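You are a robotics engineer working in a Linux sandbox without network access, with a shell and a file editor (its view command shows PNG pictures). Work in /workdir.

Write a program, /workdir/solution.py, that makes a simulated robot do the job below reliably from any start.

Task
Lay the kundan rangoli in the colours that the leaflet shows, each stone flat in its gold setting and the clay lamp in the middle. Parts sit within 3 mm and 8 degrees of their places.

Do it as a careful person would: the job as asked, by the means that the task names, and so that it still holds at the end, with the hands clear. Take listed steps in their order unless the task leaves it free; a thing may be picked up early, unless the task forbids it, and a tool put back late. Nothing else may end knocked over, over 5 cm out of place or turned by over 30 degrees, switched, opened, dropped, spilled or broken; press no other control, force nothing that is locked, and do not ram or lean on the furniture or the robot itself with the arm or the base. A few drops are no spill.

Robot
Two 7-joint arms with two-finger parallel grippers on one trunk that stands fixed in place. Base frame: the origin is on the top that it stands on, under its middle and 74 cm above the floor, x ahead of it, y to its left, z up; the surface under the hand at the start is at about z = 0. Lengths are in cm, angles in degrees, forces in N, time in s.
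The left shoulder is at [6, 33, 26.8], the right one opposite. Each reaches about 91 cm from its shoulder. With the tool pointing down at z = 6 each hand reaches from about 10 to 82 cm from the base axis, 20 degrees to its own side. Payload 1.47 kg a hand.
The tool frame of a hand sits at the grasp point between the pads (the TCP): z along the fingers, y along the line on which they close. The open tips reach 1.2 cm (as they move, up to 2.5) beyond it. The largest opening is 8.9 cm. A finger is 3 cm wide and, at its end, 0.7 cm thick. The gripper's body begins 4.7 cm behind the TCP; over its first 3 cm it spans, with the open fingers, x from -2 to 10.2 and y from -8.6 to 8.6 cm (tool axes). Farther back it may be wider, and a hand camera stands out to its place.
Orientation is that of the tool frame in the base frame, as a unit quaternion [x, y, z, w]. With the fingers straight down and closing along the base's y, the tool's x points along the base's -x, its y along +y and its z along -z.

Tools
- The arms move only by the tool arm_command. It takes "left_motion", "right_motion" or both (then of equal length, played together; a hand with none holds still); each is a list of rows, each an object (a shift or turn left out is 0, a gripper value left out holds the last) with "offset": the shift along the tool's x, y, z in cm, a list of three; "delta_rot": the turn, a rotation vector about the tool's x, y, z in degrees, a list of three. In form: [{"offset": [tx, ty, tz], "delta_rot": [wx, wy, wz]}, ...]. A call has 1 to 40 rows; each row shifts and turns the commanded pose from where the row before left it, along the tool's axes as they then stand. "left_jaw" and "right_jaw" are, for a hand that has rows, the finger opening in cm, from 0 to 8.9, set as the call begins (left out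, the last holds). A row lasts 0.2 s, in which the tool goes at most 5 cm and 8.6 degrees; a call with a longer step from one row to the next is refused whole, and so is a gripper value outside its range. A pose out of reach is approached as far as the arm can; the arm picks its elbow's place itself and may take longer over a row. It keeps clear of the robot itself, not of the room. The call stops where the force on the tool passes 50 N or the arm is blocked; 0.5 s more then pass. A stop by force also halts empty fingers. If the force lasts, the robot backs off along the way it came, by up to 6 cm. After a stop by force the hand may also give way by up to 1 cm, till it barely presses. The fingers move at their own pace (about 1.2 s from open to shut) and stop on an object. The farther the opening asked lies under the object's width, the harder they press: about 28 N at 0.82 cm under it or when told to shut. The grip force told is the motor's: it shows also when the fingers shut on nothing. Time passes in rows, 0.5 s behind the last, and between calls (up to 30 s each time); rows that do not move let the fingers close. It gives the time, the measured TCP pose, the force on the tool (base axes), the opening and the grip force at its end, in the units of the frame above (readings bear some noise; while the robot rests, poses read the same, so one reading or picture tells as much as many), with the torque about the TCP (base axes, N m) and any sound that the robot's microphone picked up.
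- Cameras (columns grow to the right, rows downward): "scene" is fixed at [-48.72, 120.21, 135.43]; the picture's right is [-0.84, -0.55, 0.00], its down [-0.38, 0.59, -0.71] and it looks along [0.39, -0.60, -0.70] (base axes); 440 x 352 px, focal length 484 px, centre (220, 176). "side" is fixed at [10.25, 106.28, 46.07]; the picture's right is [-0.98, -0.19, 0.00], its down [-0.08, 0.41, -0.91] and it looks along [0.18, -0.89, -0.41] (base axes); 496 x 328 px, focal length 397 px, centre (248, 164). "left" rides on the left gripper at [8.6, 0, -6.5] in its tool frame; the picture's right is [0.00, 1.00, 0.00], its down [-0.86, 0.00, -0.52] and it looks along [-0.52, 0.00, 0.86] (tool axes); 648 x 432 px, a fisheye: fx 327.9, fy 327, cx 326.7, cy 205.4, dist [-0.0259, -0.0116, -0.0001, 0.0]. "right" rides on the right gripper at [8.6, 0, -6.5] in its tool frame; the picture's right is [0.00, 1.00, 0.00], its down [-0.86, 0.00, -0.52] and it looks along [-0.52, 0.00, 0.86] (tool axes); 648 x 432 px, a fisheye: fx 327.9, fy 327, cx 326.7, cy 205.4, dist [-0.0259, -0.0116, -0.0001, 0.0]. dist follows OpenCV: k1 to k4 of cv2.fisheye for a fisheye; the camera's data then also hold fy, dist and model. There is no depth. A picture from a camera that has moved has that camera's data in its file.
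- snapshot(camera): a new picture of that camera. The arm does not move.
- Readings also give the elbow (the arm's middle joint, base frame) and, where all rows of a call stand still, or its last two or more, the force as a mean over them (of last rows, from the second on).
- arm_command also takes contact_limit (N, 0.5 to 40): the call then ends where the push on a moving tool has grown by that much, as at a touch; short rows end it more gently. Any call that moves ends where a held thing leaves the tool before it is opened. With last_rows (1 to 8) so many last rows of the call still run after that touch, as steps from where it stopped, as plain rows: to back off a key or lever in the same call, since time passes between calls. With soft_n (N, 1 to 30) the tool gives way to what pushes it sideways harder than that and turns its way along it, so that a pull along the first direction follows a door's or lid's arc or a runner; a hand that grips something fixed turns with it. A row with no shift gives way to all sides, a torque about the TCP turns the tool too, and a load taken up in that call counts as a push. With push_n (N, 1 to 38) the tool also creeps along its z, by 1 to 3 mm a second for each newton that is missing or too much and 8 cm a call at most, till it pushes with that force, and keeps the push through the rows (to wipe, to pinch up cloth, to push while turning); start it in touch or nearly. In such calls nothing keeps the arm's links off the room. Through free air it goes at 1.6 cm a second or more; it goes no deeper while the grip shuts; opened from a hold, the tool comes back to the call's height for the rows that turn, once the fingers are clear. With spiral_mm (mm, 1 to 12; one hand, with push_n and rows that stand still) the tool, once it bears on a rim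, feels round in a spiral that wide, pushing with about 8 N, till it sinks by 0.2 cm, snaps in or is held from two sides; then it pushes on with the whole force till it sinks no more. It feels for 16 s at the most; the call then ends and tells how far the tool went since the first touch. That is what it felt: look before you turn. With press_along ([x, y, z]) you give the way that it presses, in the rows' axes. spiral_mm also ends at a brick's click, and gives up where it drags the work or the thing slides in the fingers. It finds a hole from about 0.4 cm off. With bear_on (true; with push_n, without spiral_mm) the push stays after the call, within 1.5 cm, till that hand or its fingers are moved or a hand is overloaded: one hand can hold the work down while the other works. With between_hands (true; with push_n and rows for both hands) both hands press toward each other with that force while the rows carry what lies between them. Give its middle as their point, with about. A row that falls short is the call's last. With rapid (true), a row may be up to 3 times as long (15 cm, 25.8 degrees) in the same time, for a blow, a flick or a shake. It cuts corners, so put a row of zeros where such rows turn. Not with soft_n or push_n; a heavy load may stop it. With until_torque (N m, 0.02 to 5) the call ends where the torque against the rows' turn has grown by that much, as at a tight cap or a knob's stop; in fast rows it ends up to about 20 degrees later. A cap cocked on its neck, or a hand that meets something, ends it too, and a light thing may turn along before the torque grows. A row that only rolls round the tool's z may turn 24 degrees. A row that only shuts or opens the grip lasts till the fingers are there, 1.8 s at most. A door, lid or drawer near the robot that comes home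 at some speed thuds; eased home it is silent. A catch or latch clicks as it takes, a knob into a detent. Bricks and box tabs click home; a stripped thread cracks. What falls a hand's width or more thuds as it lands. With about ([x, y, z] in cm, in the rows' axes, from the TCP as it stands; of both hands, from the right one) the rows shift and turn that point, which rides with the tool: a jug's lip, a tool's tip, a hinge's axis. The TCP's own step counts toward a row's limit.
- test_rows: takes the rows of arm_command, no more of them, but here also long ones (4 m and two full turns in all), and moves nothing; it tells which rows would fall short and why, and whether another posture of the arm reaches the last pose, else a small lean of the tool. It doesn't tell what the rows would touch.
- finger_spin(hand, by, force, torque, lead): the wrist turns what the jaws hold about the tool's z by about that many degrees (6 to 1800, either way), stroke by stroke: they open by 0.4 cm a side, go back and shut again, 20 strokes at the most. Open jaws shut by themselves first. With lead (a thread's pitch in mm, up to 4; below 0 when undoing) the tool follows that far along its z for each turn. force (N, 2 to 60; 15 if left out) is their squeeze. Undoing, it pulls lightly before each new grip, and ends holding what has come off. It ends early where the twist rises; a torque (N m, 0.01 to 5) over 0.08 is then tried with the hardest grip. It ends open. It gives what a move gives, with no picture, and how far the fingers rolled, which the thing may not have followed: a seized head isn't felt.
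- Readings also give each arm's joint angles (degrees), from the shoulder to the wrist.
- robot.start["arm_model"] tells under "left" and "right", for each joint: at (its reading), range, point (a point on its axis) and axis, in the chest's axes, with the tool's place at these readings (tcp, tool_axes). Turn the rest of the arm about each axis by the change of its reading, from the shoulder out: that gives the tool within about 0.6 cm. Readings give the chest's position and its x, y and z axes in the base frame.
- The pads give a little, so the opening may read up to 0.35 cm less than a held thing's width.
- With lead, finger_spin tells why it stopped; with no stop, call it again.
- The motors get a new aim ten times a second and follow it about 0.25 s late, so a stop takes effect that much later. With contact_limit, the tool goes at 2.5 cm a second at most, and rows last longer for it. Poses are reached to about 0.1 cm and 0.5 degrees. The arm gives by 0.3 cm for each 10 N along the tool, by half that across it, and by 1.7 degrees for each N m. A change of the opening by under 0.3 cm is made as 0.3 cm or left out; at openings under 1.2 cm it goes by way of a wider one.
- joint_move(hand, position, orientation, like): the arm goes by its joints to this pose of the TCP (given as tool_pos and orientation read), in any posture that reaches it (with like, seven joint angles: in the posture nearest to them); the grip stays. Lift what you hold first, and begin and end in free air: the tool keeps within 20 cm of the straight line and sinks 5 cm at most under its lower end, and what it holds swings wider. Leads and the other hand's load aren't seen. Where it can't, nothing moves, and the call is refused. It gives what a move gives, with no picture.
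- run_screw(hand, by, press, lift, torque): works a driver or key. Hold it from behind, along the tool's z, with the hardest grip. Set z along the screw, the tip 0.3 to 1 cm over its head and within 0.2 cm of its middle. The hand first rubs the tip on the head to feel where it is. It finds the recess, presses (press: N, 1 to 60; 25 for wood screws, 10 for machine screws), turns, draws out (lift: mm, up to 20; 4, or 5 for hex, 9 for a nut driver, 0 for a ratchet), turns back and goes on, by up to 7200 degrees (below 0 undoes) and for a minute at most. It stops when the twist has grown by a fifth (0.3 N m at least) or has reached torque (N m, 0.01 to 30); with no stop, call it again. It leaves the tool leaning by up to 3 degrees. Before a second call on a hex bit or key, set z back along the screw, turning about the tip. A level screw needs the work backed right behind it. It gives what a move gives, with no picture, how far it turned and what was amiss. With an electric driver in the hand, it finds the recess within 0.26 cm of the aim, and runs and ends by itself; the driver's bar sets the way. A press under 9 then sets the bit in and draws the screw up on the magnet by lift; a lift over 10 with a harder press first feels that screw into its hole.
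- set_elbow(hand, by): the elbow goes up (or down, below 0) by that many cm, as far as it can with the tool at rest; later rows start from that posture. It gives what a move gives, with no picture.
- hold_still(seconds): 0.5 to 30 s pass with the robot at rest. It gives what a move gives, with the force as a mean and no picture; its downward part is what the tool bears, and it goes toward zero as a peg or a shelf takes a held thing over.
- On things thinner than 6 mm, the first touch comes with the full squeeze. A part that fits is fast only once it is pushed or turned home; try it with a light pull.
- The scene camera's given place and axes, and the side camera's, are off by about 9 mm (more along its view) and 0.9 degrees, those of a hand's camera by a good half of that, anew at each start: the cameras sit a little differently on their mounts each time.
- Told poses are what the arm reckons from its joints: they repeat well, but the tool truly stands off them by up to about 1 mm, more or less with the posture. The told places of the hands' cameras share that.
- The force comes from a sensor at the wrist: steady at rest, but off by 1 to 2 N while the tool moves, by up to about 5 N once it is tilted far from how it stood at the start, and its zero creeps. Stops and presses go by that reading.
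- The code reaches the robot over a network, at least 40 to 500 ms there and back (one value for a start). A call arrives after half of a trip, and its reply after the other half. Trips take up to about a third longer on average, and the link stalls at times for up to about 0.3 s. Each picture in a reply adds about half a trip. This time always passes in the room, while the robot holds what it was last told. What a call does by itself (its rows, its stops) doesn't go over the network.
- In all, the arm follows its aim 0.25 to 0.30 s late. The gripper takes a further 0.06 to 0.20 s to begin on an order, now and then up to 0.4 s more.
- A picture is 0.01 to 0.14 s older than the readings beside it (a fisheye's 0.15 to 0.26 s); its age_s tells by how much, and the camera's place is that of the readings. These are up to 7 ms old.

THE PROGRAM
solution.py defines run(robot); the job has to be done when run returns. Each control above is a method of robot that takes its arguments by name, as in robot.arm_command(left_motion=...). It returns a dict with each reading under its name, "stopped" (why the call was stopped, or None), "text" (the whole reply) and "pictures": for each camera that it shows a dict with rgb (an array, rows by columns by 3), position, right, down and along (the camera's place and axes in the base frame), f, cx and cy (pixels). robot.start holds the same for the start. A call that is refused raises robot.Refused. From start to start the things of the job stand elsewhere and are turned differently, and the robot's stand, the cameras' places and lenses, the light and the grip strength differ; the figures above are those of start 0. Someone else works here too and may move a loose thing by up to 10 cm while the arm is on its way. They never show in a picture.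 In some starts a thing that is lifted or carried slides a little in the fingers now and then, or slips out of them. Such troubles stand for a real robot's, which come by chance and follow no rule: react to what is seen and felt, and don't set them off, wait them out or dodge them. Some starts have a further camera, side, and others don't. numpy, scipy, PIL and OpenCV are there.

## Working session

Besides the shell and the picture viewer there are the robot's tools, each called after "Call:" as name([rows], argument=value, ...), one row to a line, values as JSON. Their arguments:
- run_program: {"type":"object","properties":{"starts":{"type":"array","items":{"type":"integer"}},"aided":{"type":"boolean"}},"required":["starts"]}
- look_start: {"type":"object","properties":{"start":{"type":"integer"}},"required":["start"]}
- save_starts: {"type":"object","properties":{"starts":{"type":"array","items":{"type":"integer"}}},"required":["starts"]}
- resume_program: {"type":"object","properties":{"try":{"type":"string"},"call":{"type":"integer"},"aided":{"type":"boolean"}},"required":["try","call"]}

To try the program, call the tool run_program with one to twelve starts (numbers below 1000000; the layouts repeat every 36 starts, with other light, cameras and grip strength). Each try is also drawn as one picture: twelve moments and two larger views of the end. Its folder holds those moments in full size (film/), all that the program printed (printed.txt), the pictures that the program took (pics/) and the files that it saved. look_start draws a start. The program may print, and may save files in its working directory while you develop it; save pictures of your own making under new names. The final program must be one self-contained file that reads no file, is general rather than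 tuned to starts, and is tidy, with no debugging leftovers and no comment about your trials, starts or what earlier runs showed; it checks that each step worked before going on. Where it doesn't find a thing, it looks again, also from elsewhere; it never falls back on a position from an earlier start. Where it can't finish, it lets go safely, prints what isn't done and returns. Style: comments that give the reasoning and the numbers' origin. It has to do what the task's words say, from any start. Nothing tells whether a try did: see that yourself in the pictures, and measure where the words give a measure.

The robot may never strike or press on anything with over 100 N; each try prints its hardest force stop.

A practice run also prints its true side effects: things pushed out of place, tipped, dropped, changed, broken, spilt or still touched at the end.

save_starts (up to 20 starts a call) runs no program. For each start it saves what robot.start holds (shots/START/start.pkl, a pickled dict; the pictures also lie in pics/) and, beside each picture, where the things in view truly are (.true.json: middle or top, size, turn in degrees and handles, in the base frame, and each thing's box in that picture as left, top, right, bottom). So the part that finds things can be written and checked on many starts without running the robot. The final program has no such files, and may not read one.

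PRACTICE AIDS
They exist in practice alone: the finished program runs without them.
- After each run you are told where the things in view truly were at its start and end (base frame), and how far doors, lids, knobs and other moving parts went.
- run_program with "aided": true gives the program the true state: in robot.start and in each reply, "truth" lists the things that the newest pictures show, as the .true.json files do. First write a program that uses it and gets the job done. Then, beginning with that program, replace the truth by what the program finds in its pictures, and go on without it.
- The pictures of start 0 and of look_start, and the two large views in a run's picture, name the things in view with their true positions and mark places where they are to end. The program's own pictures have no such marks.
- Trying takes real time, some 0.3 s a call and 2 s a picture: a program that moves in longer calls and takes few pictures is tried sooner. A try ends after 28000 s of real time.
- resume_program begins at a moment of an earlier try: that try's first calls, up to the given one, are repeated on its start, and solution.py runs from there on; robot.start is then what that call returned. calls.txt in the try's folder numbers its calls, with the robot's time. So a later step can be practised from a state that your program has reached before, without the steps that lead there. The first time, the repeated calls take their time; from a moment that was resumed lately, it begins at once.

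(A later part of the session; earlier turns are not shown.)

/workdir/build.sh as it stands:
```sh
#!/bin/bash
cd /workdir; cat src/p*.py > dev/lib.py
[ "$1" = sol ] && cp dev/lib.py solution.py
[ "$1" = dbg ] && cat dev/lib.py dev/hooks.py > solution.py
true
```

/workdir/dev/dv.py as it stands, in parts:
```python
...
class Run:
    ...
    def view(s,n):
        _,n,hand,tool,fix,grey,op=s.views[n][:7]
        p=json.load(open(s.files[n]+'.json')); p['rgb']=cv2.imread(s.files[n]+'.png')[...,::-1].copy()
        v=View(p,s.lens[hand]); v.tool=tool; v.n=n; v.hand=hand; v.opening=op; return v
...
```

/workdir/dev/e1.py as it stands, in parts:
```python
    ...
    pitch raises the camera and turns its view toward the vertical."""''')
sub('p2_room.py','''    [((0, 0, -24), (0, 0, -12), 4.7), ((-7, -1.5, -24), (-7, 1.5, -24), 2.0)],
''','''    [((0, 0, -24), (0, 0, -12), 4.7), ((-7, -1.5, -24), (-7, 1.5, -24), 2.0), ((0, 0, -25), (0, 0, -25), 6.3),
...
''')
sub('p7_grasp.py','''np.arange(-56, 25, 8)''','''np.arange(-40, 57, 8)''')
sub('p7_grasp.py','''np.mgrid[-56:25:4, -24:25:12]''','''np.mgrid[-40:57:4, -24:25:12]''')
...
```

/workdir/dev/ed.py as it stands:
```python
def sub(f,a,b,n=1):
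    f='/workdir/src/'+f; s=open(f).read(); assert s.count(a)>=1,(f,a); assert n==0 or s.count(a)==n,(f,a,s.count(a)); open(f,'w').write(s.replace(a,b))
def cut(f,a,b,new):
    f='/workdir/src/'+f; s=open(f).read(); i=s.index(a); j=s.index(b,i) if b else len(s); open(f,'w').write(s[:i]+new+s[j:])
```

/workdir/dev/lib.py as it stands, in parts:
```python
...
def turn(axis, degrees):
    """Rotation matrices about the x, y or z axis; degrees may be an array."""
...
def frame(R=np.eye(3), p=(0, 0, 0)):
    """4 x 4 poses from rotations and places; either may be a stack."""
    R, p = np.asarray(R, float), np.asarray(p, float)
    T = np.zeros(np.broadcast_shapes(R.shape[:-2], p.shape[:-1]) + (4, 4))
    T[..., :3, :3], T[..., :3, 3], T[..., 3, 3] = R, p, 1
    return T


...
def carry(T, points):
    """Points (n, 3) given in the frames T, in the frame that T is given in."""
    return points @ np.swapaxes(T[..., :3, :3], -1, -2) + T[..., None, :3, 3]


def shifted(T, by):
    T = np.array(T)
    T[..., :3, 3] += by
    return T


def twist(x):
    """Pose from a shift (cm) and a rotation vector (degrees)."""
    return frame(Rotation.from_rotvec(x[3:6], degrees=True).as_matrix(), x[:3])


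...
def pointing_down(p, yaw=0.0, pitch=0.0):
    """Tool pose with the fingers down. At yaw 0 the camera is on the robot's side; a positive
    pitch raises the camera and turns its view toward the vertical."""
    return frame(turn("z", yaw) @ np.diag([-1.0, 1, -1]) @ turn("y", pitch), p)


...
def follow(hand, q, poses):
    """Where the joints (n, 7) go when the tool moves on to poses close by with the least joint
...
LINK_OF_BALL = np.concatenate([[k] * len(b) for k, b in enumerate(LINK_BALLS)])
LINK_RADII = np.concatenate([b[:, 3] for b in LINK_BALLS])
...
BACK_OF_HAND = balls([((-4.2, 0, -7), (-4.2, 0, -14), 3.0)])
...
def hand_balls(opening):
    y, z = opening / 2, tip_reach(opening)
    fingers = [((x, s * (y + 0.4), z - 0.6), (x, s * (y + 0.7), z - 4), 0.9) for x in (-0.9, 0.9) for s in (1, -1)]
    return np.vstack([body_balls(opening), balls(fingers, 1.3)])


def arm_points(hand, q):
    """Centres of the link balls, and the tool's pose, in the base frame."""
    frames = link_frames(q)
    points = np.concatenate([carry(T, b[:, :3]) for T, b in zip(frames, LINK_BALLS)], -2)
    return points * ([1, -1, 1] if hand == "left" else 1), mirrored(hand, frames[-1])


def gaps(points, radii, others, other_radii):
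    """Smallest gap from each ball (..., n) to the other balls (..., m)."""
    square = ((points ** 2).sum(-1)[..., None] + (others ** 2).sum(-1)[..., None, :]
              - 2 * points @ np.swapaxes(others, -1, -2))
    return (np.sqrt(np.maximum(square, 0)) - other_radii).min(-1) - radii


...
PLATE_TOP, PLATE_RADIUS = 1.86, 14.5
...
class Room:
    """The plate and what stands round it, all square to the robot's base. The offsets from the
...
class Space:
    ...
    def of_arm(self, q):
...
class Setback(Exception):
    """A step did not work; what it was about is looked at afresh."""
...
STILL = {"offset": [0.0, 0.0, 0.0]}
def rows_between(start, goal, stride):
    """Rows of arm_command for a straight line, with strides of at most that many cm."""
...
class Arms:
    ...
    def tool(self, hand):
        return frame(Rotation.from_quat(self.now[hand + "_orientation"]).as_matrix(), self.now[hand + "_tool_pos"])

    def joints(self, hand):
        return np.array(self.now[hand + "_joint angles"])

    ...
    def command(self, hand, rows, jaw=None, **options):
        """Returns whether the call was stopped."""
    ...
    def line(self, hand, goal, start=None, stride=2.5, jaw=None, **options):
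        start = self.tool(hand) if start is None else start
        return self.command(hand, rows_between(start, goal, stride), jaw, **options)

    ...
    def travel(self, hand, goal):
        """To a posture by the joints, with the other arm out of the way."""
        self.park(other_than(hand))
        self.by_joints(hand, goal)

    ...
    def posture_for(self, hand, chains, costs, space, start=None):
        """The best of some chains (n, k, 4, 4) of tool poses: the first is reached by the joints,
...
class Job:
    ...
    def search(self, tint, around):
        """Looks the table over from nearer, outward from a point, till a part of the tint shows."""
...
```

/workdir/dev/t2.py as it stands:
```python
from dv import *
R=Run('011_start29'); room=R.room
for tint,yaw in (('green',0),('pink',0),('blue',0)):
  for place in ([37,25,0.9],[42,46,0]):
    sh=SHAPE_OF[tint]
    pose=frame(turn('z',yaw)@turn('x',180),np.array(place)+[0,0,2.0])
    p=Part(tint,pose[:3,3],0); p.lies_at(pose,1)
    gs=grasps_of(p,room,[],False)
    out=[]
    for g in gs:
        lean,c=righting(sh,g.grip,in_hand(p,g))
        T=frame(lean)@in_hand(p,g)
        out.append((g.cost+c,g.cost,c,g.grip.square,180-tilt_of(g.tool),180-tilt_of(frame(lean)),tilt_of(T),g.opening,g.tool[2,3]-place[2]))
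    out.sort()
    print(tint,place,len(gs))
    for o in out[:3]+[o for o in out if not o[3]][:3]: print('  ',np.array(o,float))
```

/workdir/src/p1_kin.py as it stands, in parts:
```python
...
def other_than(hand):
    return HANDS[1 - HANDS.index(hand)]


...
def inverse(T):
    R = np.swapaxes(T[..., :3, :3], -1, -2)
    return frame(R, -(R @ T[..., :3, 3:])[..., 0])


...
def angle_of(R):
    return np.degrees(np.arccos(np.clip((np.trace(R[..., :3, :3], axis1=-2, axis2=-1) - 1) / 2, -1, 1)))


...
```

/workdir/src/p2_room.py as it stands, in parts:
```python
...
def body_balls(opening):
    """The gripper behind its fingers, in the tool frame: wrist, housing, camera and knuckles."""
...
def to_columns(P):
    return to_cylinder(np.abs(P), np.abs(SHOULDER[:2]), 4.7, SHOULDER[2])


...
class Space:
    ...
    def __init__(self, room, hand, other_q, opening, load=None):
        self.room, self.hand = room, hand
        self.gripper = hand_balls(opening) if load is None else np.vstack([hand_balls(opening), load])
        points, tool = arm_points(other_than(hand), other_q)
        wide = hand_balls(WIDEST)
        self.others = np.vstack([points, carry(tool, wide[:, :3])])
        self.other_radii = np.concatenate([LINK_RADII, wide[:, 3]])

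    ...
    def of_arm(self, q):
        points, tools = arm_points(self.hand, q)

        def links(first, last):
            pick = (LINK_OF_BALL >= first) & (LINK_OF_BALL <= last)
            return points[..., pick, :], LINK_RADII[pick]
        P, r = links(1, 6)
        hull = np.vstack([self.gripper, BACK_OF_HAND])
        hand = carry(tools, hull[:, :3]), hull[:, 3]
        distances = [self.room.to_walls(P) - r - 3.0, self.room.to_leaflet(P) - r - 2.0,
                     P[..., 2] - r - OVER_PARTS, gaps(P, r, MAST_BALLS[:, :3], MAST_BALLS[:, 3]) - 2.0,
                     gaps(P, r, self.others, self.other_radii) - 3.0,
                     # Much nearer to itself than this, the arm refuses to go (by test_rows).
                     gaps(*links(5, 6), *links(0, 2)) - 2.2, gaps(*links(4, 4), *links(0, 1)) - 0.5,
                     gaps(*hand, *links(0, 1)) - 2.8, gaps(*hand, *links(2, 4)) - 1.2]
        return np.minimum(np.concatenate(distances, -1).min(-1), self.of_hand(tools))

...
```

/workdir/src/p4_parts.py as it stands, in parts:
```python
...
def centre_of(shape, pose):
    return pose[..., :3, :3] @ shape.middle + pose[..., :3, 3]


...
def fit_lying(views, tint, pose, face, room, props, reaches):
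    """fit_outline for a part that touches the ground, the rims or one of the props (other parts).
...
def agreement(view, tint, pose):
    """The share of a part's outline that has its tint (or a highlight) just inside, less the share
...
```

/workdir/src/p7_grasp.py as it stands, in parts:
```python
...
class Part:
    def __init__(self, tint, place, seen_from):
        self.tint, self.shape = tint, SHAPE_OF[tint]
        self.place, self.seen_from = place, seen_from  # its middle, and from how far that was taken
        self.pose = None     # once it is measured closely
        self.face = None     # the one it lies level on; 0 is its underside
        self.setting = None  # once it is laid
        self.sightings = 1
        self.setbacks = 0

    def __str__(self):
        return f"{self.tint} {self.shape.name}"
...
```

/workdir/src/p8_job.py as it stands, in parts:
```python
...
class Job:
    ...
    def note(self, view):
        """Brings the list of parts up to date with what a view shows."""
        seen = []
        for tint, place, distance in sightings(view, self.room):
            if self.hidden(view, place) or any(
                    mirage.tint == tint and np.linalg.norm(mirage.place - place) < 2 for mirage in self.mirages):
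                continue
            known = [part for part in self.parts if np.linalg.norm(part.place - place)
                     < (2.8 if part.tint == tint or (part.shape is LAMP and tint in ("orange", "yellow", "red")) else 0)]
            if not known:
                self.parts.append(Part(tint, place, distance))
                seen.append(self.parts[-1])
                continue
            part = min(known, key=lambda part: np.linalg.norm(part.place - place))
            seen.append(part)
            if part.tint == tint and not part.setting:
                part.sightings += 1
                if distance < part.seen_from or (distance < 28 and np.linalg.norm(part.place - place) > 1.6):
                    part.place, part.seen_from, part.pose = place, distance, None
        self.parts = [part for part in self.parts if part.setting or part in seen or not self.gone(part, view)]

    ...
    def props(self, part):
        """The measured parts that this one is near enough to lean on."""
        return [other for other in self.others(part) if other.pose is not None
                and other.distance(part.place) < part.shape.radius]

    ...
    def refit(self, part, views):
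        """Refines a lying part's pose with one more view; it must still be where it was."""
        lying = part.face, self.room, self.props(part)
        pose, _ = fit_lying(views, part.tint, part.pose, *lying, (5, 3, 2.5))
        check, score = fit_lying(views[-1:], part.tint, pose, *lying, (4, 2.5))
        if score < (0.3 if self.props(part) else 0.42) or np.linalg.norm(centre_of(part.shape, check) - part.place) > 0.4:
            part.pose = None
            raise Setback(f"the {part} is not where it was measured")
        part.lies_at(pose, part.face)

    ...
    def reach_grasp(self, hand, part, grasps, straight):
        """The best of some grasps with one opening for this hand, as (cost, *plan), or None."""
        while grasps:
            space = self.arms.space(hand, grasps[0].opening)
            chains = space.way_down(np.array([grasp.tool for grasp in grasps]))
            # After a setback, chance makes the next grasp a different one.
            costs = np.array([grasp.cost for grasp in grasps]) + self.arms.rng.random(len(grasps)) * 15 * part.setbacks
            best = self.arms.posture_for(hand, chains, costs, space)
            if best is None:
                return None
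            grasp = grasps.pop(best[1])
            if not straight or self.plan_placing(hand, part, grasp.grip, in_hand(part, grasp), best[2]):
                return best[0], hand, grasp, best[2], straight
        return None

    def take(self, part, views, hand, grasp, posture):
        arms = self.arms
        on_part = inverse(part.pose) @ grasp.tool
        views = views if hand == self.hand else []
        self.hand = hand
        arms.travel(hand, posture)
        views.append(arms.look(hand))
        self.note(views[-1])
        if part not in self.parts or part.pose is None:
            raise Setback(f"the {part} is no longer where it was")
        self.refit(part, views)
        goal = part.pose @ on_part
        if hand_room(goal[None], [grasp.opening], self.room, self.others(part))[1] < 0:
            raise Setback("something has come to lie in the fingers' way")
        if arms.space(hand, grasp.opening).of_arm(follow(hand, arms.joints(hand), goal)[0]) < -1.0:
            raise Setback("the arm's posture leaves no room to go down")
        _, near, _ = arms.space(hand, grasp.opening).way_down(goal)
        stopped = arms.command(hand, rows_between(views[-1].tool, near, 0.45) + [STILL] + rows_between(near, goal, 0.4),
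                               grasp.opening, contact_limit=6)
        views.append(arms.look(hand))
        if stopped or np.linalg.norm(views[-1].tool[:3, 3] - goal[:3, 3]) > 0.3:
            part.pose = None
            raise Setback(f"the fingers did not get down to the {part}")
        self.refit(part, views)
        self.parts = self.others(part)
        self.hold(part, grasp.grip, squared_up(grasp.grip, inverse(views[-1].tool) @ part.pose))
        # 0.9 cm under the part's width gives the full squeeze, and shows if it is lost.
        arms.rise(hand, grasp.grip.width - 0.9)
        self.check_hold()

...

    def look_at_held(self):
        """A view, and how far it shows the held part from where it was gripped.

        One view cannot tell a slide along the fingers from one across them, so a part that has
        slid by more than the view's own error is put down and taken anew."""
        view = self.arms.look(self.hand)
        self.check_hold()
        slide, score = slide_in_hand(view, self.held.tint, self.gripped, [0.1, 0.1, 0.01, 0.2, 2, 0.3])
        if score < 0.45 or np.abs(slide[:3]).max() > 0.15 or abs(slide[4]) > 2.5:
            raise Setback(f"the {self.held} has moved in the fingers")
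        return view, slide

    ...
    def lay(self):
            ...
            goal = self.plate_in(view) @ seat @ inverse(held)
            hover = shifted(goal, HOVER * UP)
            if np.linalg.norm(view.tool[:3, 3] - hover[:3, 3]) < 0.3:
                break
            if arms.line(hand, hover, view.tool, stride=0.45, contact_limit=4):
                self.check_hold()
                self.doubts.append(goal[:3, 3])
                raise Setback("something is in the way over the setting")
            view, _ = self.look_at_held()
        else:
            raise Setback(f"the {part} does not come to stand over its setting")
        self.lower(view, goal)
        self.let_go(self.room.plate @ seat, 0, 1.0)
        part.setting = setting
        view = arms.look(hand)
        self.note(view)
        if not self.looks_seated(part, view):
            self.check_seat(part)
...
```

```bash
cd /workdir/dev && cat > e2.py <<'E'
from ed import *
sub('p8_job.py','''                if distance < part.seen_from or (distance < 28 and np.linalg.norm(part.place - place) > 1.6):
''','''                # A highlight can take half of a patch away and so shift its middle.
                astray = distance < 28 and np.linalg.norm(part.place - place) > 1.6 and (
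                    part.pose is None or agreement(view, tint, part.pose) < 0.6)
                if astray or distance < part.seen_from:
''')
sub('p8_job.py','''        """Refines a lying part's pose with one more view; it must still be where it was."""
        lying = part.face, self.room, self.props(part)
        pose, _ = fit_lying(views, part.tint, part.pose, *lying, (5, 3, 2.5))
        check, score = fit_lying(views[-1:], part.tint, pose, *lying, (4, 2.5))
        if score < (0.3 if self.props(part) else 0.42) or np.linalg.norm(centre_of(part.shape, check) - part.place) > 0.4:
            part.pose = None
            raise Setback(f"the {part} is not where it was measured")
''','''        """Refines a lying part's pose with one more view, in which its edges or else its tint must
        show that it is still where it was."""
        lying = part.face, self.room, self.props(part)
        pose, _ = fit_lying(views, part.tint, part.pose, *lying, (5, 3, 2.5))
        check, score = fit_lying(views[-1:], part.tint, pose, *lying, (4, 2.5))
        by_edges = score > (0.3 if self.props(part) else 0.42) and np.linalg.norm(centre_of(part.shape, check) - part.place) < 0.4
        if not by_edges and agreement(views[-1], part.tint, pose) < 0.75:
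            part.pose = None
            raise Setback(f"the {part} is not where it was measured")
''')
sub('p7_grasp.py','''        self.setbacks = 0
''','''        self.setbacks = 0
        self.failed = []     # tool poses of the grasps that the fingers did not get to
''')
sub('p8_job.py','''            # After a setback, chance makes the next grasp a different one.
            costs = np.array([grasp.cost for grasp in grasps]) + self.arms.rng.random(len(grasps)) * 15 * part.setbacks
''','''            # After a setback, the next grasp is a different one.
            costs = np.array([grasp.cost + 150 * sum(angle_of(inverse(tool) @ grasp.tool) < 12 for tool in part.failed)
                              for grasp in grasps]) + self.arms.rng.random(len(grasps)) * 15 * part.setbacks
''')
sub('p8_job.py','''            raise Setback("something has come to lie in the fingers' way")
        if arms''','''            raise Setback("something has come to lie in the fingers' way")
        part.failed.append(goal)
        if arms''')
sub('p8_job.py','''            raise Setback(f"the fingers did not get down to the {part}")
''','''            raise Setback(f"the fingers did not get down to the {part}")
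        part.failed.clear()
''')
sub('p8_job.py','''    def look_at_held(self):
        """A view, and how far it shows the held part from where it was gripped.
''','''    def look_at_held(self, least=0.4):
        """A view, and how far it shows the held part from where it was gripped, with at least that score.
''')
sub('p8_job.py','''if score < 0.45 or np.abs(slide''','''if score < least or np.abs(slide''')
sub('p8_job.py','''            view, _ = self.look_at_held()
            if view.tool[2, 3]''','''            view, _ = self.look_at_held(0.25)  # the rim hides some of the outline now
            if view.tool[2, 3]''')
E
python3 e2.py; cd ..; ./build.sh; cd dev; python3 t2.py; cat plan_all.py
```

```text
green [37, 25, 0.9] 266
   [145.45  45.45 100.     0.    32.    56.    92.     6.6    3.03]
   [145.45  45.45 100.     0.    32.    56.    92.     6.6    3.03]
   [153.33  55.33  98.     0.    40.    48.    92.     6.6    2.85]
   [145.45  45.45 100.     0.    32.    56.    92.     6.6    3.03]
   [145.45  45.45 100.     0.    32.    56.    92.     6.6    3.03]
   [153.33  55.33  98.     0.    40.    48.    92.     6.6    2.85]
green [42, 46, 0] 266
   [147.9   46.31 101.59   0.    32.    56.    92.     6.6    2.82]
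   [147.9   46.31 101.59   0.    32.    56.    92.     6.6    2.82]
   [149.23  51.23  98.     0.    40.    48.    92.     6.6    2.85]
   [147.9   46.31 101.59   0.    32.    56.    92.     6.6    2.82]
   [147.9   46.31 101.59   0.    32.    56.    92.     6.6    2.82]
   [149.23  51.23  98.     0.    40.    48.    92.     6.6    2.85]
pink [37, 25, 0.9] 846
   [146.24  32.66 113.58   1.    40.    44.    96.     3.6    3.09]
   [146.24  32.66 113.58   1.    40.    44.    96.     3.6    3.09]
   [146.24  32.66 113.58   1.    40.    44.    96.     3.6    3.09]
pink [42, 46, 0] 846
   [146.24  32.66 113.58   1.    40.    44.    96.     3.6    3.09]
   [146.24  32.66 113.58   1.    40.    44.    96.     3.6    3.09]
   [146.24  32.66 113.58   1.    40.    44.    96.     3.6    3.09]
blue [37, 25, 0.9] 428
   [175.29  32.66 142.63   1.    40.    41.47  99.78   3.6    3.09]
   [175.29  32.66 142.63   1.    40.    41.47  99.78   3.6    3.09]
   [175.29  32.66 142.63   1.    40.    41.47  99.78   3.6    3.09]
blue [42, 46, 0] 427
   [175.29  32.66 142.63   1.    40.    41.47  99.78   3.6    3.09]
   [175.29  32.66 142.63   1.    40.    41.47  99.78   3.6    3.09]
   [175.29  32.66 142.63   1.    40.    41.47  99.78   3.6    3.09]
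from dv import *
import json,time
L=pickle.load(open('/workdir/tmp/layouts.pkl','rb'))
SH={'drop':('red','green'),'diam':('orange','blue'),'octa':('pink','yellow')}
class Fake:
    Refused=RuntimeError
    def __init__(s):
        s.start={}
        for h in HANDS:
            q=np.append(PARKED,0); T=tool_pose(h,q); s.start.update({h+'_joint angles':q,h+'_tool_pos':T[:3,3],h+'_orientation':Rotation.from_matrix(T[:3,:3]).as_quat(),h+'_grip_width':4.})
def plate_of(s):
    st=pickle.load(open(f'/workdir/shots/{s}/start.pkl','rb'))
    for h in HANDS:
        P=find_plate(View(st['pictures'][h],Lens()))
        if P is not None: return P[:2,3]
def job_for(xy):
    j=Job(Fake()); j.arms.room=Room(frame(p=[*xy,PLATE_TOP])); j.arms.parked=set(HANDS)
    for k,(shape,r,D) in enumerate(STEPS):
        tints=[t for t in SHAPE_OF if SHAPE_OF[t] is shape]
        j.settings+=[Setting(shape,r,d,tints[i%len(tints)]) for i,d in enumerate(D)]
    return j
def on_face(sh,face,yaw,c,room):
    n=sh.faces[face]; R=turn('z',yaw)@np.vstack([facing(-n),-n]) if face else turn('z',yaw)
    T=frame(R,c-R@sh.middle); T[2,3]+=room.level_at(c)-carry(T,sh.corners)[:,2].min(); return T
if __name__=='__main__':
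  for s in map(int,sys.argv[1:]):
    xy=pickle.load(open('/workdir/tmp/plates.pkl','rb'))[s]; j=job_for(xy); out=[]
    for i,t in enumerate(L[s]):
        tint=SH[t['name'][:4]][i%2]; p=Part(tint,np.array(t['centre'],float),0); face=0 if t['tilt']<60 else 1 if t['tilt']>150 else 2
        p.lies_at(on_face(p.shape,face,t['yaw'],p.place,j.room),face); p.tilt=t['tilt']; j.parts.append(p)
    t0=time.time()
    for p in list(j.parts):
        if 5<p.tilt<60: j.parts.remove(p); continue
        views=0
        for h in j.hands_for(p.place):
            eyes=np.vstack([eyes_round(p.place,10.5,15.5),eyes_round(p.place,12,21)])
            for k in range(2):
                b=j.arms.vantage(h,p.place,eyes)
                if b is None: break
                e=carry(tool_pose(h,b[2]),CAMERA_AT[None])[0]; eyes=eyes[unit(eyes-p.place)@unit(e-p.place)<np.cos(np.radians(42))]; views+=1
            if views>=2: break
        r=j.plan_grasp(p,True)
        if views<2 or r is None or not r[3] or r[1].cost>45:
            out.append('%s%s t%d v%d %s'%(p.shape.name[:3],p.place[:2].round(),p.tilt,views,r and '%s %s c%.0f tilt%.0f'%(r[0][0],'S' if r[3] else 'aside',r[1].cost,180-tilt_of(r[1].tool))))
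        j.parts.remove(p)
    print(s,xy,'%.0fs'%(time.time()-t0),'; '.join(out),flush=True)
```

```bash
cd /workdir; ./build.sh dbg; cd dev; (OMP_NUM_THREADS=1 python3 plan_all.py 24 23 5 28 27 29 3 > ../tmp/pa1.txt 2>&1 &  OMP_NUM_THREADS=1 python3 plan_all.py 9 6 18 33 31 12 35 1 2 > ../tmp/pa2.txt 2>&1; wait); cat ../tmp/pa1.txt ../tmp/pa2.txt
```

```text
24 (34.5, -13) 8s dro[14.  2.] t0 v2 l aside c39 tilt24; oct[  7. -42.] t0 v2 None
23 (34.5, -3) 12s dia[ 17. -31.] t90 v2 r aside c74 tilt57; oct[ 10. -43.] t0 v2 r aside c70 tilt32
5 (29.5, 2) 6s dia[18. 34.] t0 v2 r S c51 tilt8; oct[13. 43.] t0 v2 l S c50 tilt8
28 (29.5, 2) 14s dia[ 7. -8.] t0 v2 l S c51 tilt8; dia[ 9. 44.] t0 v2 l aside c63 tilt32; dia[ 16. -32.] t0 v2 l aside c60 tilt8; oct[  8. -23.] t0 v2 l aside c64 tilt32
27 (34.5, -3) 7s dro[ 16. -30.] t0 v2 l aside c113 tilt27; oct[20. 34.] t0 v2 r S c50 tilt8
29 (34.5, -3) 9s dro[15. 39.] t0 v2 l aside c109 tilt24; oct[ 15. -44.] t180 v2 r aside c146 tilt40
3 (34.5, -3) 8s dro[  7. -20.] t0 v2 r aside c55 tilt32; oct[ 17. -26.] t90 v2 r aside c59 tilt40
9 (34.5, 7) 7s dro[12. 23.] t0 v2 l aside c55 tilt32; dia[ 53. -26.] t90 v2 r aside c75 tilt27
6 (29.5, -3) 5s oct[ 14. -28.] t0 v2 l S c77 tilt16
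18 (34.5, 7) 7s oct[ 9. -2.] t0 v2 l aside c39 tilt32
33 (34.5, 17) 6s dia[ 17. -26.] t0 v2 l S c51 tilt8
31 (34.5, -3) 6s 
12 (34.5, 7) 6s dia[ 16. -18.] t90 v2 r aside c83 tilt48; oct[29. 50.] t90 v2 l aside c58 tilt16
35 (34.5, 7) 6s 
1 (34.5, 7) 6s dro[16. 22.] t0 v2 r S c64 tilt16
2 (34.5, -3) 7s dia[  8. -22.] t0 v2 r aside c39 tilt24
```

```bash
cd /workdir && ./build.sh && cat dev/lib.py > solution.py && cat >> solution.py <<'E'

def run(robot):
    import pickle, re
    arms = Arms(robot); out = []
    arms.room = Room(frame(p=[34.5, -3, PLATE_TOP]))
    arms.line("left", pointing_down([28, arms.tool("left")[1, 3], 34], 0, 15))
    col = np.array([6, 33.0, 0]); first = True
    for a in (88, 10, -80):
      for pitch in (-40, -24, 32, 48):
        d = turn('z', a)[:, 0]
        T = pointing_down(col + 19 * d + [0, 0, 12.5], a + (180 if pitch < 0 else 0), pitch)
        space = arms.space('left', 3.6)
        G = T.copy(); G[:3, 3] = col + 13 * d + [0, 0, 3]
        best = arms.posture_for('left', np.array([[T, G]]), np.zeros(1), space)
        if not best: print(a, pitch, 'none'); continue
        try:
            arms.travel('left', best[2])
            if first: arms.command('left', [STILL] * 6, 3.6); first = False
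        except Setback as s:
            print(s); continue
        T = arms.tool('left'); q = arms.joints('left')
        for z in (2.2, 3.2):
            A = G.copy(); A[2, 3] = z; B = shifted(A, -d * 6)
            rows = rows_between(T, A, 2.0); n0 = len(rows); rows += rows_between(A, B, 0.2)
            text = robot.test_rows(left_motion=rows)['text']
            m = re.search(r'\(row (\d+): ([^;]*)', text)
            if not m: print(a, pitch, z, 'free'); continue
            P = T.copy(); qq = q.copy()
            for r in rows[:int(m.group(1)) - 1]:
                P = P @ twist(r['offset'] + r['delta_rot']); qq, _ = follow('left', qq, P)
            pts, tool = arm_points('left', qq); hb = np.vstack([hand_balls(3.6), BACK_OF_HAND]); H = carry(tool, hb[:, :3]), hb[:, 3]
            g = [gaps(*H, pts[LINK_OF_BALL == j], LINK_RADII[LINK_OF_BALL == j]) for j in (0, 1)]
            print(a, pitch, z, m.group(2)[-12:], 'r %.1f' % np.linalg.norm((P[:3, 3] - col)[:2]), qq.round(), 'gap %.1f %.1f' % (g[0].min(), g[1].min()), hb[g[0].argmin(), :3].round(), 'free %.1f' % space.of_arm(qq))
E
```

```text
(no output)
```

Call:
run_program(starts=[29])

```text
start 29: the program ran to its end; ended at 48 s after 40 calls; force stops 0; side effects: none; picture: runs/013_start29/film.png
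truly, at the start (base frame, cm): drop stone middle [26.9, -26.5, 1.9], turned -142.0 degrees; drop stone middle [15.0, 38.6, 1.0], turned 3.0 degrees; drop stone middle [40.6, -49.9, 1.0], turned 92.0 degrees; drop stone middle [42.5, 46.4, 1.0], turned 89.0 degrees; drop stone middle [39.7, 34.1, 1.9], turned 91.0 degrees; drop stone middle [14.6, 9.7, 1.0], turned 155.0 degrees; diamond stone middle [25.2, -38.6, 1.9], turned -178.0 degrees; diamond stone middle [42.4, -38.3, 1.9], turned -62.0 degrees; diamond stone middle [49.4, -36.3, 1.9], turned 6.0 degrees; diamond stone middle [49.9, 36.1, 1.9], turned 95.0 degrees; diamond stone middle [47.3, 21.6, 1.9], turned -24.0 degrees; diamond stone middle [31.7, -33.5, 1.9], turned -55.0 degrees; octagon stone middle [45.1, -30.3, 1.9], turned 81.0 degrees; octagon stone middle [15.2, -44.3, 1.0], turned -148.0 degrees; octagon stone middle [25.1, 24.6, 1.9], turned 5.0 degrees; octagon stone middle [10.6, 21.6, 1.0], turned -92.0 degrees
truly, at the end (base frame, cm): drop stone middle [26.9, -26.5, 1.9], turned -142.0 degrees; drop stone middle [15.0, 38.6, 1.0], turned 3.0 degrees; drop stone middle [40.6, -49.9, 1.0], turned 92.0 degrees; drop stone middle [42.5, 46.4, 1.0], turned 89.0 degrees; drop stone middle [39.7, 34.1, 1.9], turned 91.0 degrees; drop stone middle [14.6, 9.7, 1.0], turned 155.0 degrees; diamond stone middle [25.2, -38.6, 1.9], turned -178.0 degrees; diamond stone middle [42.4, -38.3, 1.9], turned -62.0 degrees; diamond stone middle [49.4, -36.3, 1.9], turned 6.0 degrees; diamond stone middle [49.9, 36.1, 1.9], turned 95.0 degrees; diamond stone middle [47.3, 21.6, 1.9], turned -24.0 degrees; diamond stone middle [31.7, -33.5, 1.9], turned -55.0 degrees; octagon stone middle [45.1, -30.3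, 1.9], turned 81.0 degrees; octagon stone middle [25.1, 24.6, 1.9], turned 5.0 degrees; octagon stone middle [10.6, 21.6, 1.0], turned -92.0 degrees; octagon stone middle [45.0, 33.1, 1.9], turned -84.0 degrees
88 -40 2.2 free
88 -40 3.2 free
88 -24 2.2 free
88 -24 3.2 free
88 32 2.2 free
88 32 3.2 free
88 48 2.2 free
88 48 3.2 free
10 -40 2.2 free
10 -40 3.2 free
10 -24 2.2 free
10 -24 3.2 free
10 32 2.2 free
10 32 3.2 free
10 48 2.2 free
10 48 3.2 free
-80 -40 2.2 free
-80 -40 3.2 free
-80 -24 2.2 free
-80 -24 3.2 free
-80 32 2.2 free
-80 32 3.2 free
-80 48 2.2 free
-80 48 3.2 free
```

```bash
cd /workdir/dev && tail -5 ../runs/013_start29/calls.txt; cat > t7.py <<'E'
from dv import *
room = Room(frame(p=[34.5, -3, PLATE_TOP])); col = np.array([6, 33.0, 0])
for pitch in (-40,-24,32,48):
    a=10; d = turn('z', a)[:, 0]
    B=pointing_down(col + 7 * d + [0, 0, 3.2], a + (180 if pitch < 0 else 0), pitch)
    hb=hand_balls(3.6); P=carry(B,hb[:,:3]); g=to_columns(P)-hb[:,3]
    print(pitch,B[:3,2],B[:3,0],g.min(),hb[g.argmin()],(g[hb[:,2]<-4.5]).min(), hb[hb[:,2]<-4.5][g[hb[:,2]<-4.5].argmin()])
E
python3 t7.py
```

```text
36 40.7 s test_rows
37 40.8 s test_rows
38 47.8 s joint_move
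39 47.9 s test_rows
40 48.0 s test_rows
-40 [-0.63 -0.11 -0.77] [ 0.75  0.13 -0.64] -0.011805401443395369 [-0.9  -2.2   1.83  0.9 ] 3.067701826079146 [-4.2  0.  -9.   1.8]
-24 [-0.4  -0.07 -0.91] [ 0.9   0.16 -0.41] 0.26353136707409364 [-0.9   2.2   1.83  0.9 ] 0.32373886558327825 [-4.2  0.  -9.   1.8]
32 [-0.52 -0.09 -0.85] [-0.84 -0.15  0.53] -3.7534770332357628 [ 9.3  0.  -7.8  2.3] -3.7534770332357628 [ 9.3  0.  -7.8  2.3]
48 [-0.73 -0.13 -0.67] [-0.66 -0.12  0.74] -0.4263850004137062 [ 9.3  0.  -7.8  2.3] -0.4263850004137062 [ 9.3  0.  -7.8  2.3]
```

```bash
cd /workdir && sed -i "s/if not m: print(a, pitch, z, 'free'); continue/if not m: print(a, pitch, z, len(rows), text[:200]); continue/; s/for a in (88, 10, -80):/for a in (88, 10):/; s/B = shifted(A, -d \* 6)/B = shifted(A, -d * 9)/; s/rows_between(A, B, 0.2)/rows_between(A, B, 0.3)/; s/for z in (2.2, 3.2):/for z in (2.8,):/" solution.py
```

```text
(no output)
```

Call:
run_program(starts=[29], aided=true)

```text
start 29: the program ran to its end; ended at 32 s after 20 calls; force stops 0; side effects: none; picture: runs/014_start29/film.png
truly, at the start (base frame, cm): drop stone middle [26.9, -26.5, 1.9], turned -142.0 degrees; drop stone middle [15.0, 38.6, 1.0], turned 3.0 degrees; drop stone middle [40.6, -49.9, 1.0], turned 92.0 degrees; drop stone middle [42.5, 46.4, 1.0], turned 89.0 degrees; drop stone middle [39.7, 34.1, 1.9], turned 91.0 degrees; drop stone middle [14.6, 9.7, 1.0], turned 155.0 degrees; diamond stone middle [25.2, -38.6, 1.9], turned -178.0 degrees; diamond stone middle [42.4, -38.3, 1.9], turned -62.0 degrees; diamond stone middle [49.4, -36.3, 1.9], turned 6.0 degrees; diamond stone middle [49.9, 36.1, 1.9], turned 95.0 degrees; diamond stone middle [47.3, 21.6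, 1.9], turned -24.0 degrees; diamond stone middle [31.7, -33.5, 1.9], turned -55.0 degrees; octagon stone middle [45.1, -30.3, 1.9], turned 81.0 degrees; octagon stone middle [15.2, -44.3, 1.0], turned -148.0 degrees; octagon stone middle [25.1, 24.6, 1.9], turned 5.0 degrees; octagon stone middle [10.6, 21.6, 1.0], turned -92.0 degrees
truly, at the end (base frame, cm): drop stone middle [26.9, -26.5, 1.9], turned -142.0 degrees; drop stone middle [15.0, 38.6, 1.0], turned 3.0 degrees; drop stone middle [40.6, -49.9, 1.0], turned 92.0 degrees; drop stone middle [42.5, 46.4, 1.0], turned 89.0 degrees; drop stone middle [39.7, 34.1, 1.9], turned 91.0 degrees; drop stone middle [14.6, 9.7, 1.0], turned 155.0 degrees; diamond stone middle [25.2, -38.6, 1.9], turned -178.0 degrees; diamond stone middle [42.4, -38.3, 1.9], turned -62.0 degrees; diamond stone middle [49.4, -36.3, 1.9], turned 6.0 degrees; diamond stone middle [49.9, 36.1, 1.9], turned 95.0 degrees; diamond stone middle [47.3, 21.6, 1.9], turned -24.0 degrees; diamond stone middle [31.7, -33.5, 1.9], turned -55.0 degrees; octagon stone middle [45.1, -30.3, 1.9], turned 81.0 degrees; octagon stone middle [25.1, 24.6, 1.9], turned 5.0 degrees; octagon stone middle [10.6, 21.6, 1.0], turned -92.0 degrees; octagon stone middle [45.0, 33.1, 1.9], turned -84.0 degrees
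88 -40 2.8 37 every row is in reach
88 -24 2.8 37 every row is in reach
88 32 2.8 37 every row is in reach
88 48 2.8 37 every row is in reach
10 -40 2.8 37 every row is in reach
10 -24 2.8 37 every row is in reach
10 32 2.8 37 every row is in reach
10 48 2.8 37 every row is in reach
```

```bash
cd /workdir && tail -32 solution.py | head -24; cat runs/014_start29/calls.txt | head -8; ls runs/014_start29/film; cd dev; python3 - <<'E'
from dv import *
col = np.array([6, 33.0, 0]); a=88; pitch=32; d = turn('z', a)[:, 0]
T = pointing_down(col + 19 * d + [0, 0, 12.5], a, pitch); G = T.copy(); G[:3, 3] = col + 13 * d + [0, 0, 3]
A=G.copy(); B=shifted(A,-d*9); rows=rows_between(T,A,2.0)+rows_between(A,B,0.3); P=T
for r in rows: P=P@twist(r['offset']+r['delta_rot'])
print(P,rows[0],rows[-1])
E
```

```text
def run(robot):
    import pickle, re
    arms = Arms(robot); out = []
    arms.room = Room(frame(p=[34.5, -3, PLATE_TOP]))
    arms.line("left", pointing_down([28, arms.tool("left")[1, 3], 34], 0, 15))
    col = np.array([6, 33.0, 0]); first = True
    for a in (88, 10):
      for pitch in (-40, -24, 32, 48):
        d = turn('z', a)[:, 0]
        T = pointing_down(col + 19 * d + [0, 0, 12.5], a + (180 if pitch < 0 else 0), pitch)
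        space = arms.space('left', 3.6)
        G = T.copy(); G[:3, 3] = col + 13 * d + [0, 0, 3]
        best = arms.posture_for('left', np.array([[T, G]]), np.zeros(1), space)
        if not best: print(a, pitch, 'none'); continue
        try:
            arms.travel('left', best[2])
            if first: arms.command('left', [STILL] * 6, 3.6); first = False
        except Setback as s:
            print(s); continue
        T = arms.tool('left'); q = arms.joints('left')
        for z in (2.8,):
            A = G.copy(); A[2, 3] = z; B = shifted(A, -d * 9)
            rows = rows_between(T, A, 2.0); n0 = len(rows); rows += rows_between(A, B, 0.3)
            text = robot.test_rows(left_motion=rows)['text']
1 2.3 s arm_command
2 4.4 s joint_move
3 7.2 s joint_move
4 10.1 s joint_move
5 12.7 s arm_command
6 12.7 s test_rows
7 14.0 s joint_move
8 14.1 s test_rows
00_0s.png
01_7s.png
02_7s.png
03_13s.png
04_13s.png
05_18s.png
06_18s.png
07_24s.png
08_24s.png
09_29s.png
10_29s.png
11_32s.png
[[-0.03 -1.   -0.02  6.14]
 [-0.85  0.03 -0.53 37.  ]
 [ 0.53  0.   -0.85  3.  ]
 [ 0.    0.    0.    1.  ]] {'offset': [0.009009261120517642, -5.853942634871692e-17, 1.8726620831475456], 'delta_rot': [0.0, 0.0, 0.0]} {'offset': [0.2462075117873496, 1.0443911015489216e-19, 0.15384752832576926], 'delta_rot': [0.0, 0.0, 0.0]}
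```

```bash
cd /workdir && sed -i "s/rows_between(A, B, 0.3)/rows_between(A, B, 0.42)/; s/for a in (88, 10):/for a in (88, 10, -80):/" solution.py
```

```text
(no output)
```

Call:
run_program(starts=[29], aided=true)

```text
start 29: the program ran to its end; ended at 46 s after 28 calls; force stops 0; side effects: none; picture: runs/015_start29/film.png
truly, at the start (base frame, cm): drop stone middle [26.9, -26.5, 1.9], turned -142.0 degrees; drop stone middle [15.0, 38.6, 1.0], turned 3.0 degrees; drop stone middle [40.6, -49.9, 1.0], turned 92.0 degrees; drop stone middle [42.5, 46.4, 1.0], turned 89.0 degrees; drop stone middle [39.7, 34.1, 1.9], turned 91.0 degrees; drop stone middle [14.6, 9.7, 1.0], turned 155.0 degrees; diamond stone middle [25.2, -38.6, 1.9], turned -178.0 degrees; diamond stone middle [42.4, -38.3, 1.9], turned -62.0 degrees; diamond stone middle [49.4, -36.3, 1.9], turned 6.0 degrees; diamond stone middle [49.9, 36.1, 1.9], turned 95.0 degrees; diamond stone middle [47.3, 21.6, 1.9], turned -24.0 degrees; diamond stone middle [31.7, -33.5, 1.9], turned -55.0 degrees; octagon stone middle [45.1, -30.3, 1.9], turned 81.0 degrees; octagon stone middle [15.2, -44.3, 1.0], turned -148.0 degrees; octagon stone middle [25.1, 24.6, 1.9], turned 5.0 degrees; octagon stone middle [10.6, 21.6, 1.0], turned -92.0 degrees
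truly, at the end (base frame, cm): drop stone middle [26.9, -26.5, 1.9], turned -142.0 degrees; drop stone middle [15.0, 38.6, 1.0], turned 3.0 degrees; drop stone middle [40.6, -49.9, 1.0], turned 92.0 degrees; drop stone middle [42.5, 46.4, 1.0], turned 89.0 degrees; drop stone middle [39.7, 34.1, 1.9], turned 91.0 degrees; drop stone middle [14.6, 9.7, 1.0], turned 155.0 degrees; diamond stone middle [25.2, -38.6, 1.9], turned -178.0 degrees; diamond stone middle [42.4, -38.3, 1.9], turned -62.0 degrees; diamond stone middle [49.4, -36.3, 1.9], turned 6.0 degrees; diamond stone middle [49.9, 36.1, 1.9], turned 95.0 degrees; diamond stone middle [47.3, 21.6, 1.9], turned -24.0 degrees; diamond stone middle [31.7, -33.5, 1.9], turned -55.0 degrees; octagon stone middle [45.1, -30.3, 1.9], turned 81.0 degrees; octagon stone middle [25.1, 24.6, 1.9], turned 5.0 degrees; octagon stone middle [10.6, 21.6, 1.0], turned -92.0 degrees; octagon stone middle [45.0, 33.1, 1.9], turned -84.0 degrees
88 -40 2.8 robot's body r 8.1 [-52. -13. -41. 172. -10.  59.   8.] gap -0.6 4.3 [-1. -2.  2.] free -3.4
88 -24 2.8 robot's body r 8.1 [-80. -38. -15. 185. -12.  57.   7.] gap -1.1 1.8 [-4.  0. -7.] free -3.9
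88 32 2.8 robot's body r 11.4 [ -37.  -24.  -60.  171.  -25.   59. -161.] gap 0.6 1.6 [ 9.  0. -8.] free -2.2
88 48 2.8 robot's body r 8.5 [  -3.  -33.  -98.  163.  -32.   72. -151.] gap -0.3 1.7 [1. 2. 2.] free -3.1
10 -40 2.8 robot's body r 9.7 [ 24.  -9. -36. 169.  -6.  59.   5.] gap 1.0 5.6 [-1. -2.  2.] free -1.8
10 -24 2.8 robot's body r 9.3 [ -0. -33. -15. 183. -11.  54.   7.] gap 0.1 3.0 [-4.  0. -7.] free -2.7
10 32 2.8 robot's body r 12.2 [  40.  -21.  -58.  170.  -21.   57. -163.] gap 1.4 2.3 [ 9.  0. -8.] free -1.4
10 48 2.8 robot's body r 9.7 [  79.  -33. -100.  160.  -32.   73. -151.] gap 0.9 2.9 [1. 2. 2.] free -1.9
-80 -40 2.8 robot's body r 8.5 [ 67. -10.  15. 171.   3.  59.  -2.] gap -0.2 4.6 [-1.  2.  2.] free -3.0
-80 -24 2.8 robot's body r 8.5 [ 76. -36.   7. 184.   5.  55.  -3.] gap -0.7 2.2 [-4.  0. -7.] free -3.5
-80 32 2.8 robot's body r 11.0 [ 125.  -23.  -54.  172.  -22.   58. -163.] gap 0.2 1.2 [ 9.  0. -8.] free -2.6
-80 48 2.8 robot's body r 8.5 [ -6. -28.  97. 163.  28.  70. 155.] gap -0.3 1.8 [ 1. -2.  2.] free -3.1
```

```bash
cd /workdir/dev && cat > e3.py <<'E'
from ed import *
sub('p2_room.py','''        hull = np.vstack([self.gripper, BACK_OF_HAND])
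        hand = carry(tools, hull[:, :3]), hull[:, 3]
''','''        hand = carry(tools, self.hull[:, :3]), self.hull[:, 3]
''')
sub('p2_room.py','''        points, tool = arm_points(other_than(hand), other_q)
''','''        self.hull = np.vstack([body_balls(opening), BACK_OF_HAND])
        points, tool = arm_points(other_than(hand), other_q)
''')
E
python3 e3.py; cd ..; ./build.sh dbg; cd dev; (OMP_NUM_THREADS=1 python3 plan_all.py 24 23 5 28  > ../tmp/pa1.txt 2>&1 &  OMP_NUM_THREADS=1 python3 plan_all.py 27 29 3 9 6 > ../tmp/pa2.txt 2>&1; wait); cat ../tmp/pa1.txt ../tmp/pa2.txt
```

```text
24 (34.5, -13) 7s dro[14.  2.] t0 v2 l aside c39 tilt24; oct[  7. -42.] t0 v2 r aside c44 tilt40
23 (34.5, -3) 8s dia[ 17. -31.] t90 v2 r aside c74 tilt57; oct[ 10. -43.] t0 v2 r aside c44 tilt40
5 (29.5, 2) 5s dia[18. 34.] t0 v2 r S c51 tilt8; oct[13. 43.] t0 v2 l S c58 tilt16
28 (29.5, 2) 10s dia[ 7. -8.] t0 v2 l S c51 tilt8; dia[ 9. 44.] t0 v2 l aside c45 tilt40; dia[ 16. -32.] t0 v2 r aside c46 tilt40; oct[  8. -23.] t0 v2 r aside c44 tilt40
27 (34.5, -3) 7s dro[ 16. -30.] t0 v2 r aside c93 tilt34; oct[20. 34.] t0 v2 r S c50 tilt8
29 (34.5, -3) 8s dro[15. 39.] t0 v2 l aside c63 tilt32; oct[ 15. -44.] t180 v2 r aside c146 tilt40
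3 (34.5, -3) 7s dro[  7. -20.] t0 v2 r aside c55 tilt32; oct[ 17. -26.] t90 v2 r aside c69 tilt32
9 (34.5, 7) 7s dro[12. 23.] t0 v2 l aside c55 tilt32; dia[ 53. -26.] t90 v2 r aside c75 tilt27
6 (29.5, -3) 5s oct[ 14. -28.] t0 v2 l S c77 tilt16
```

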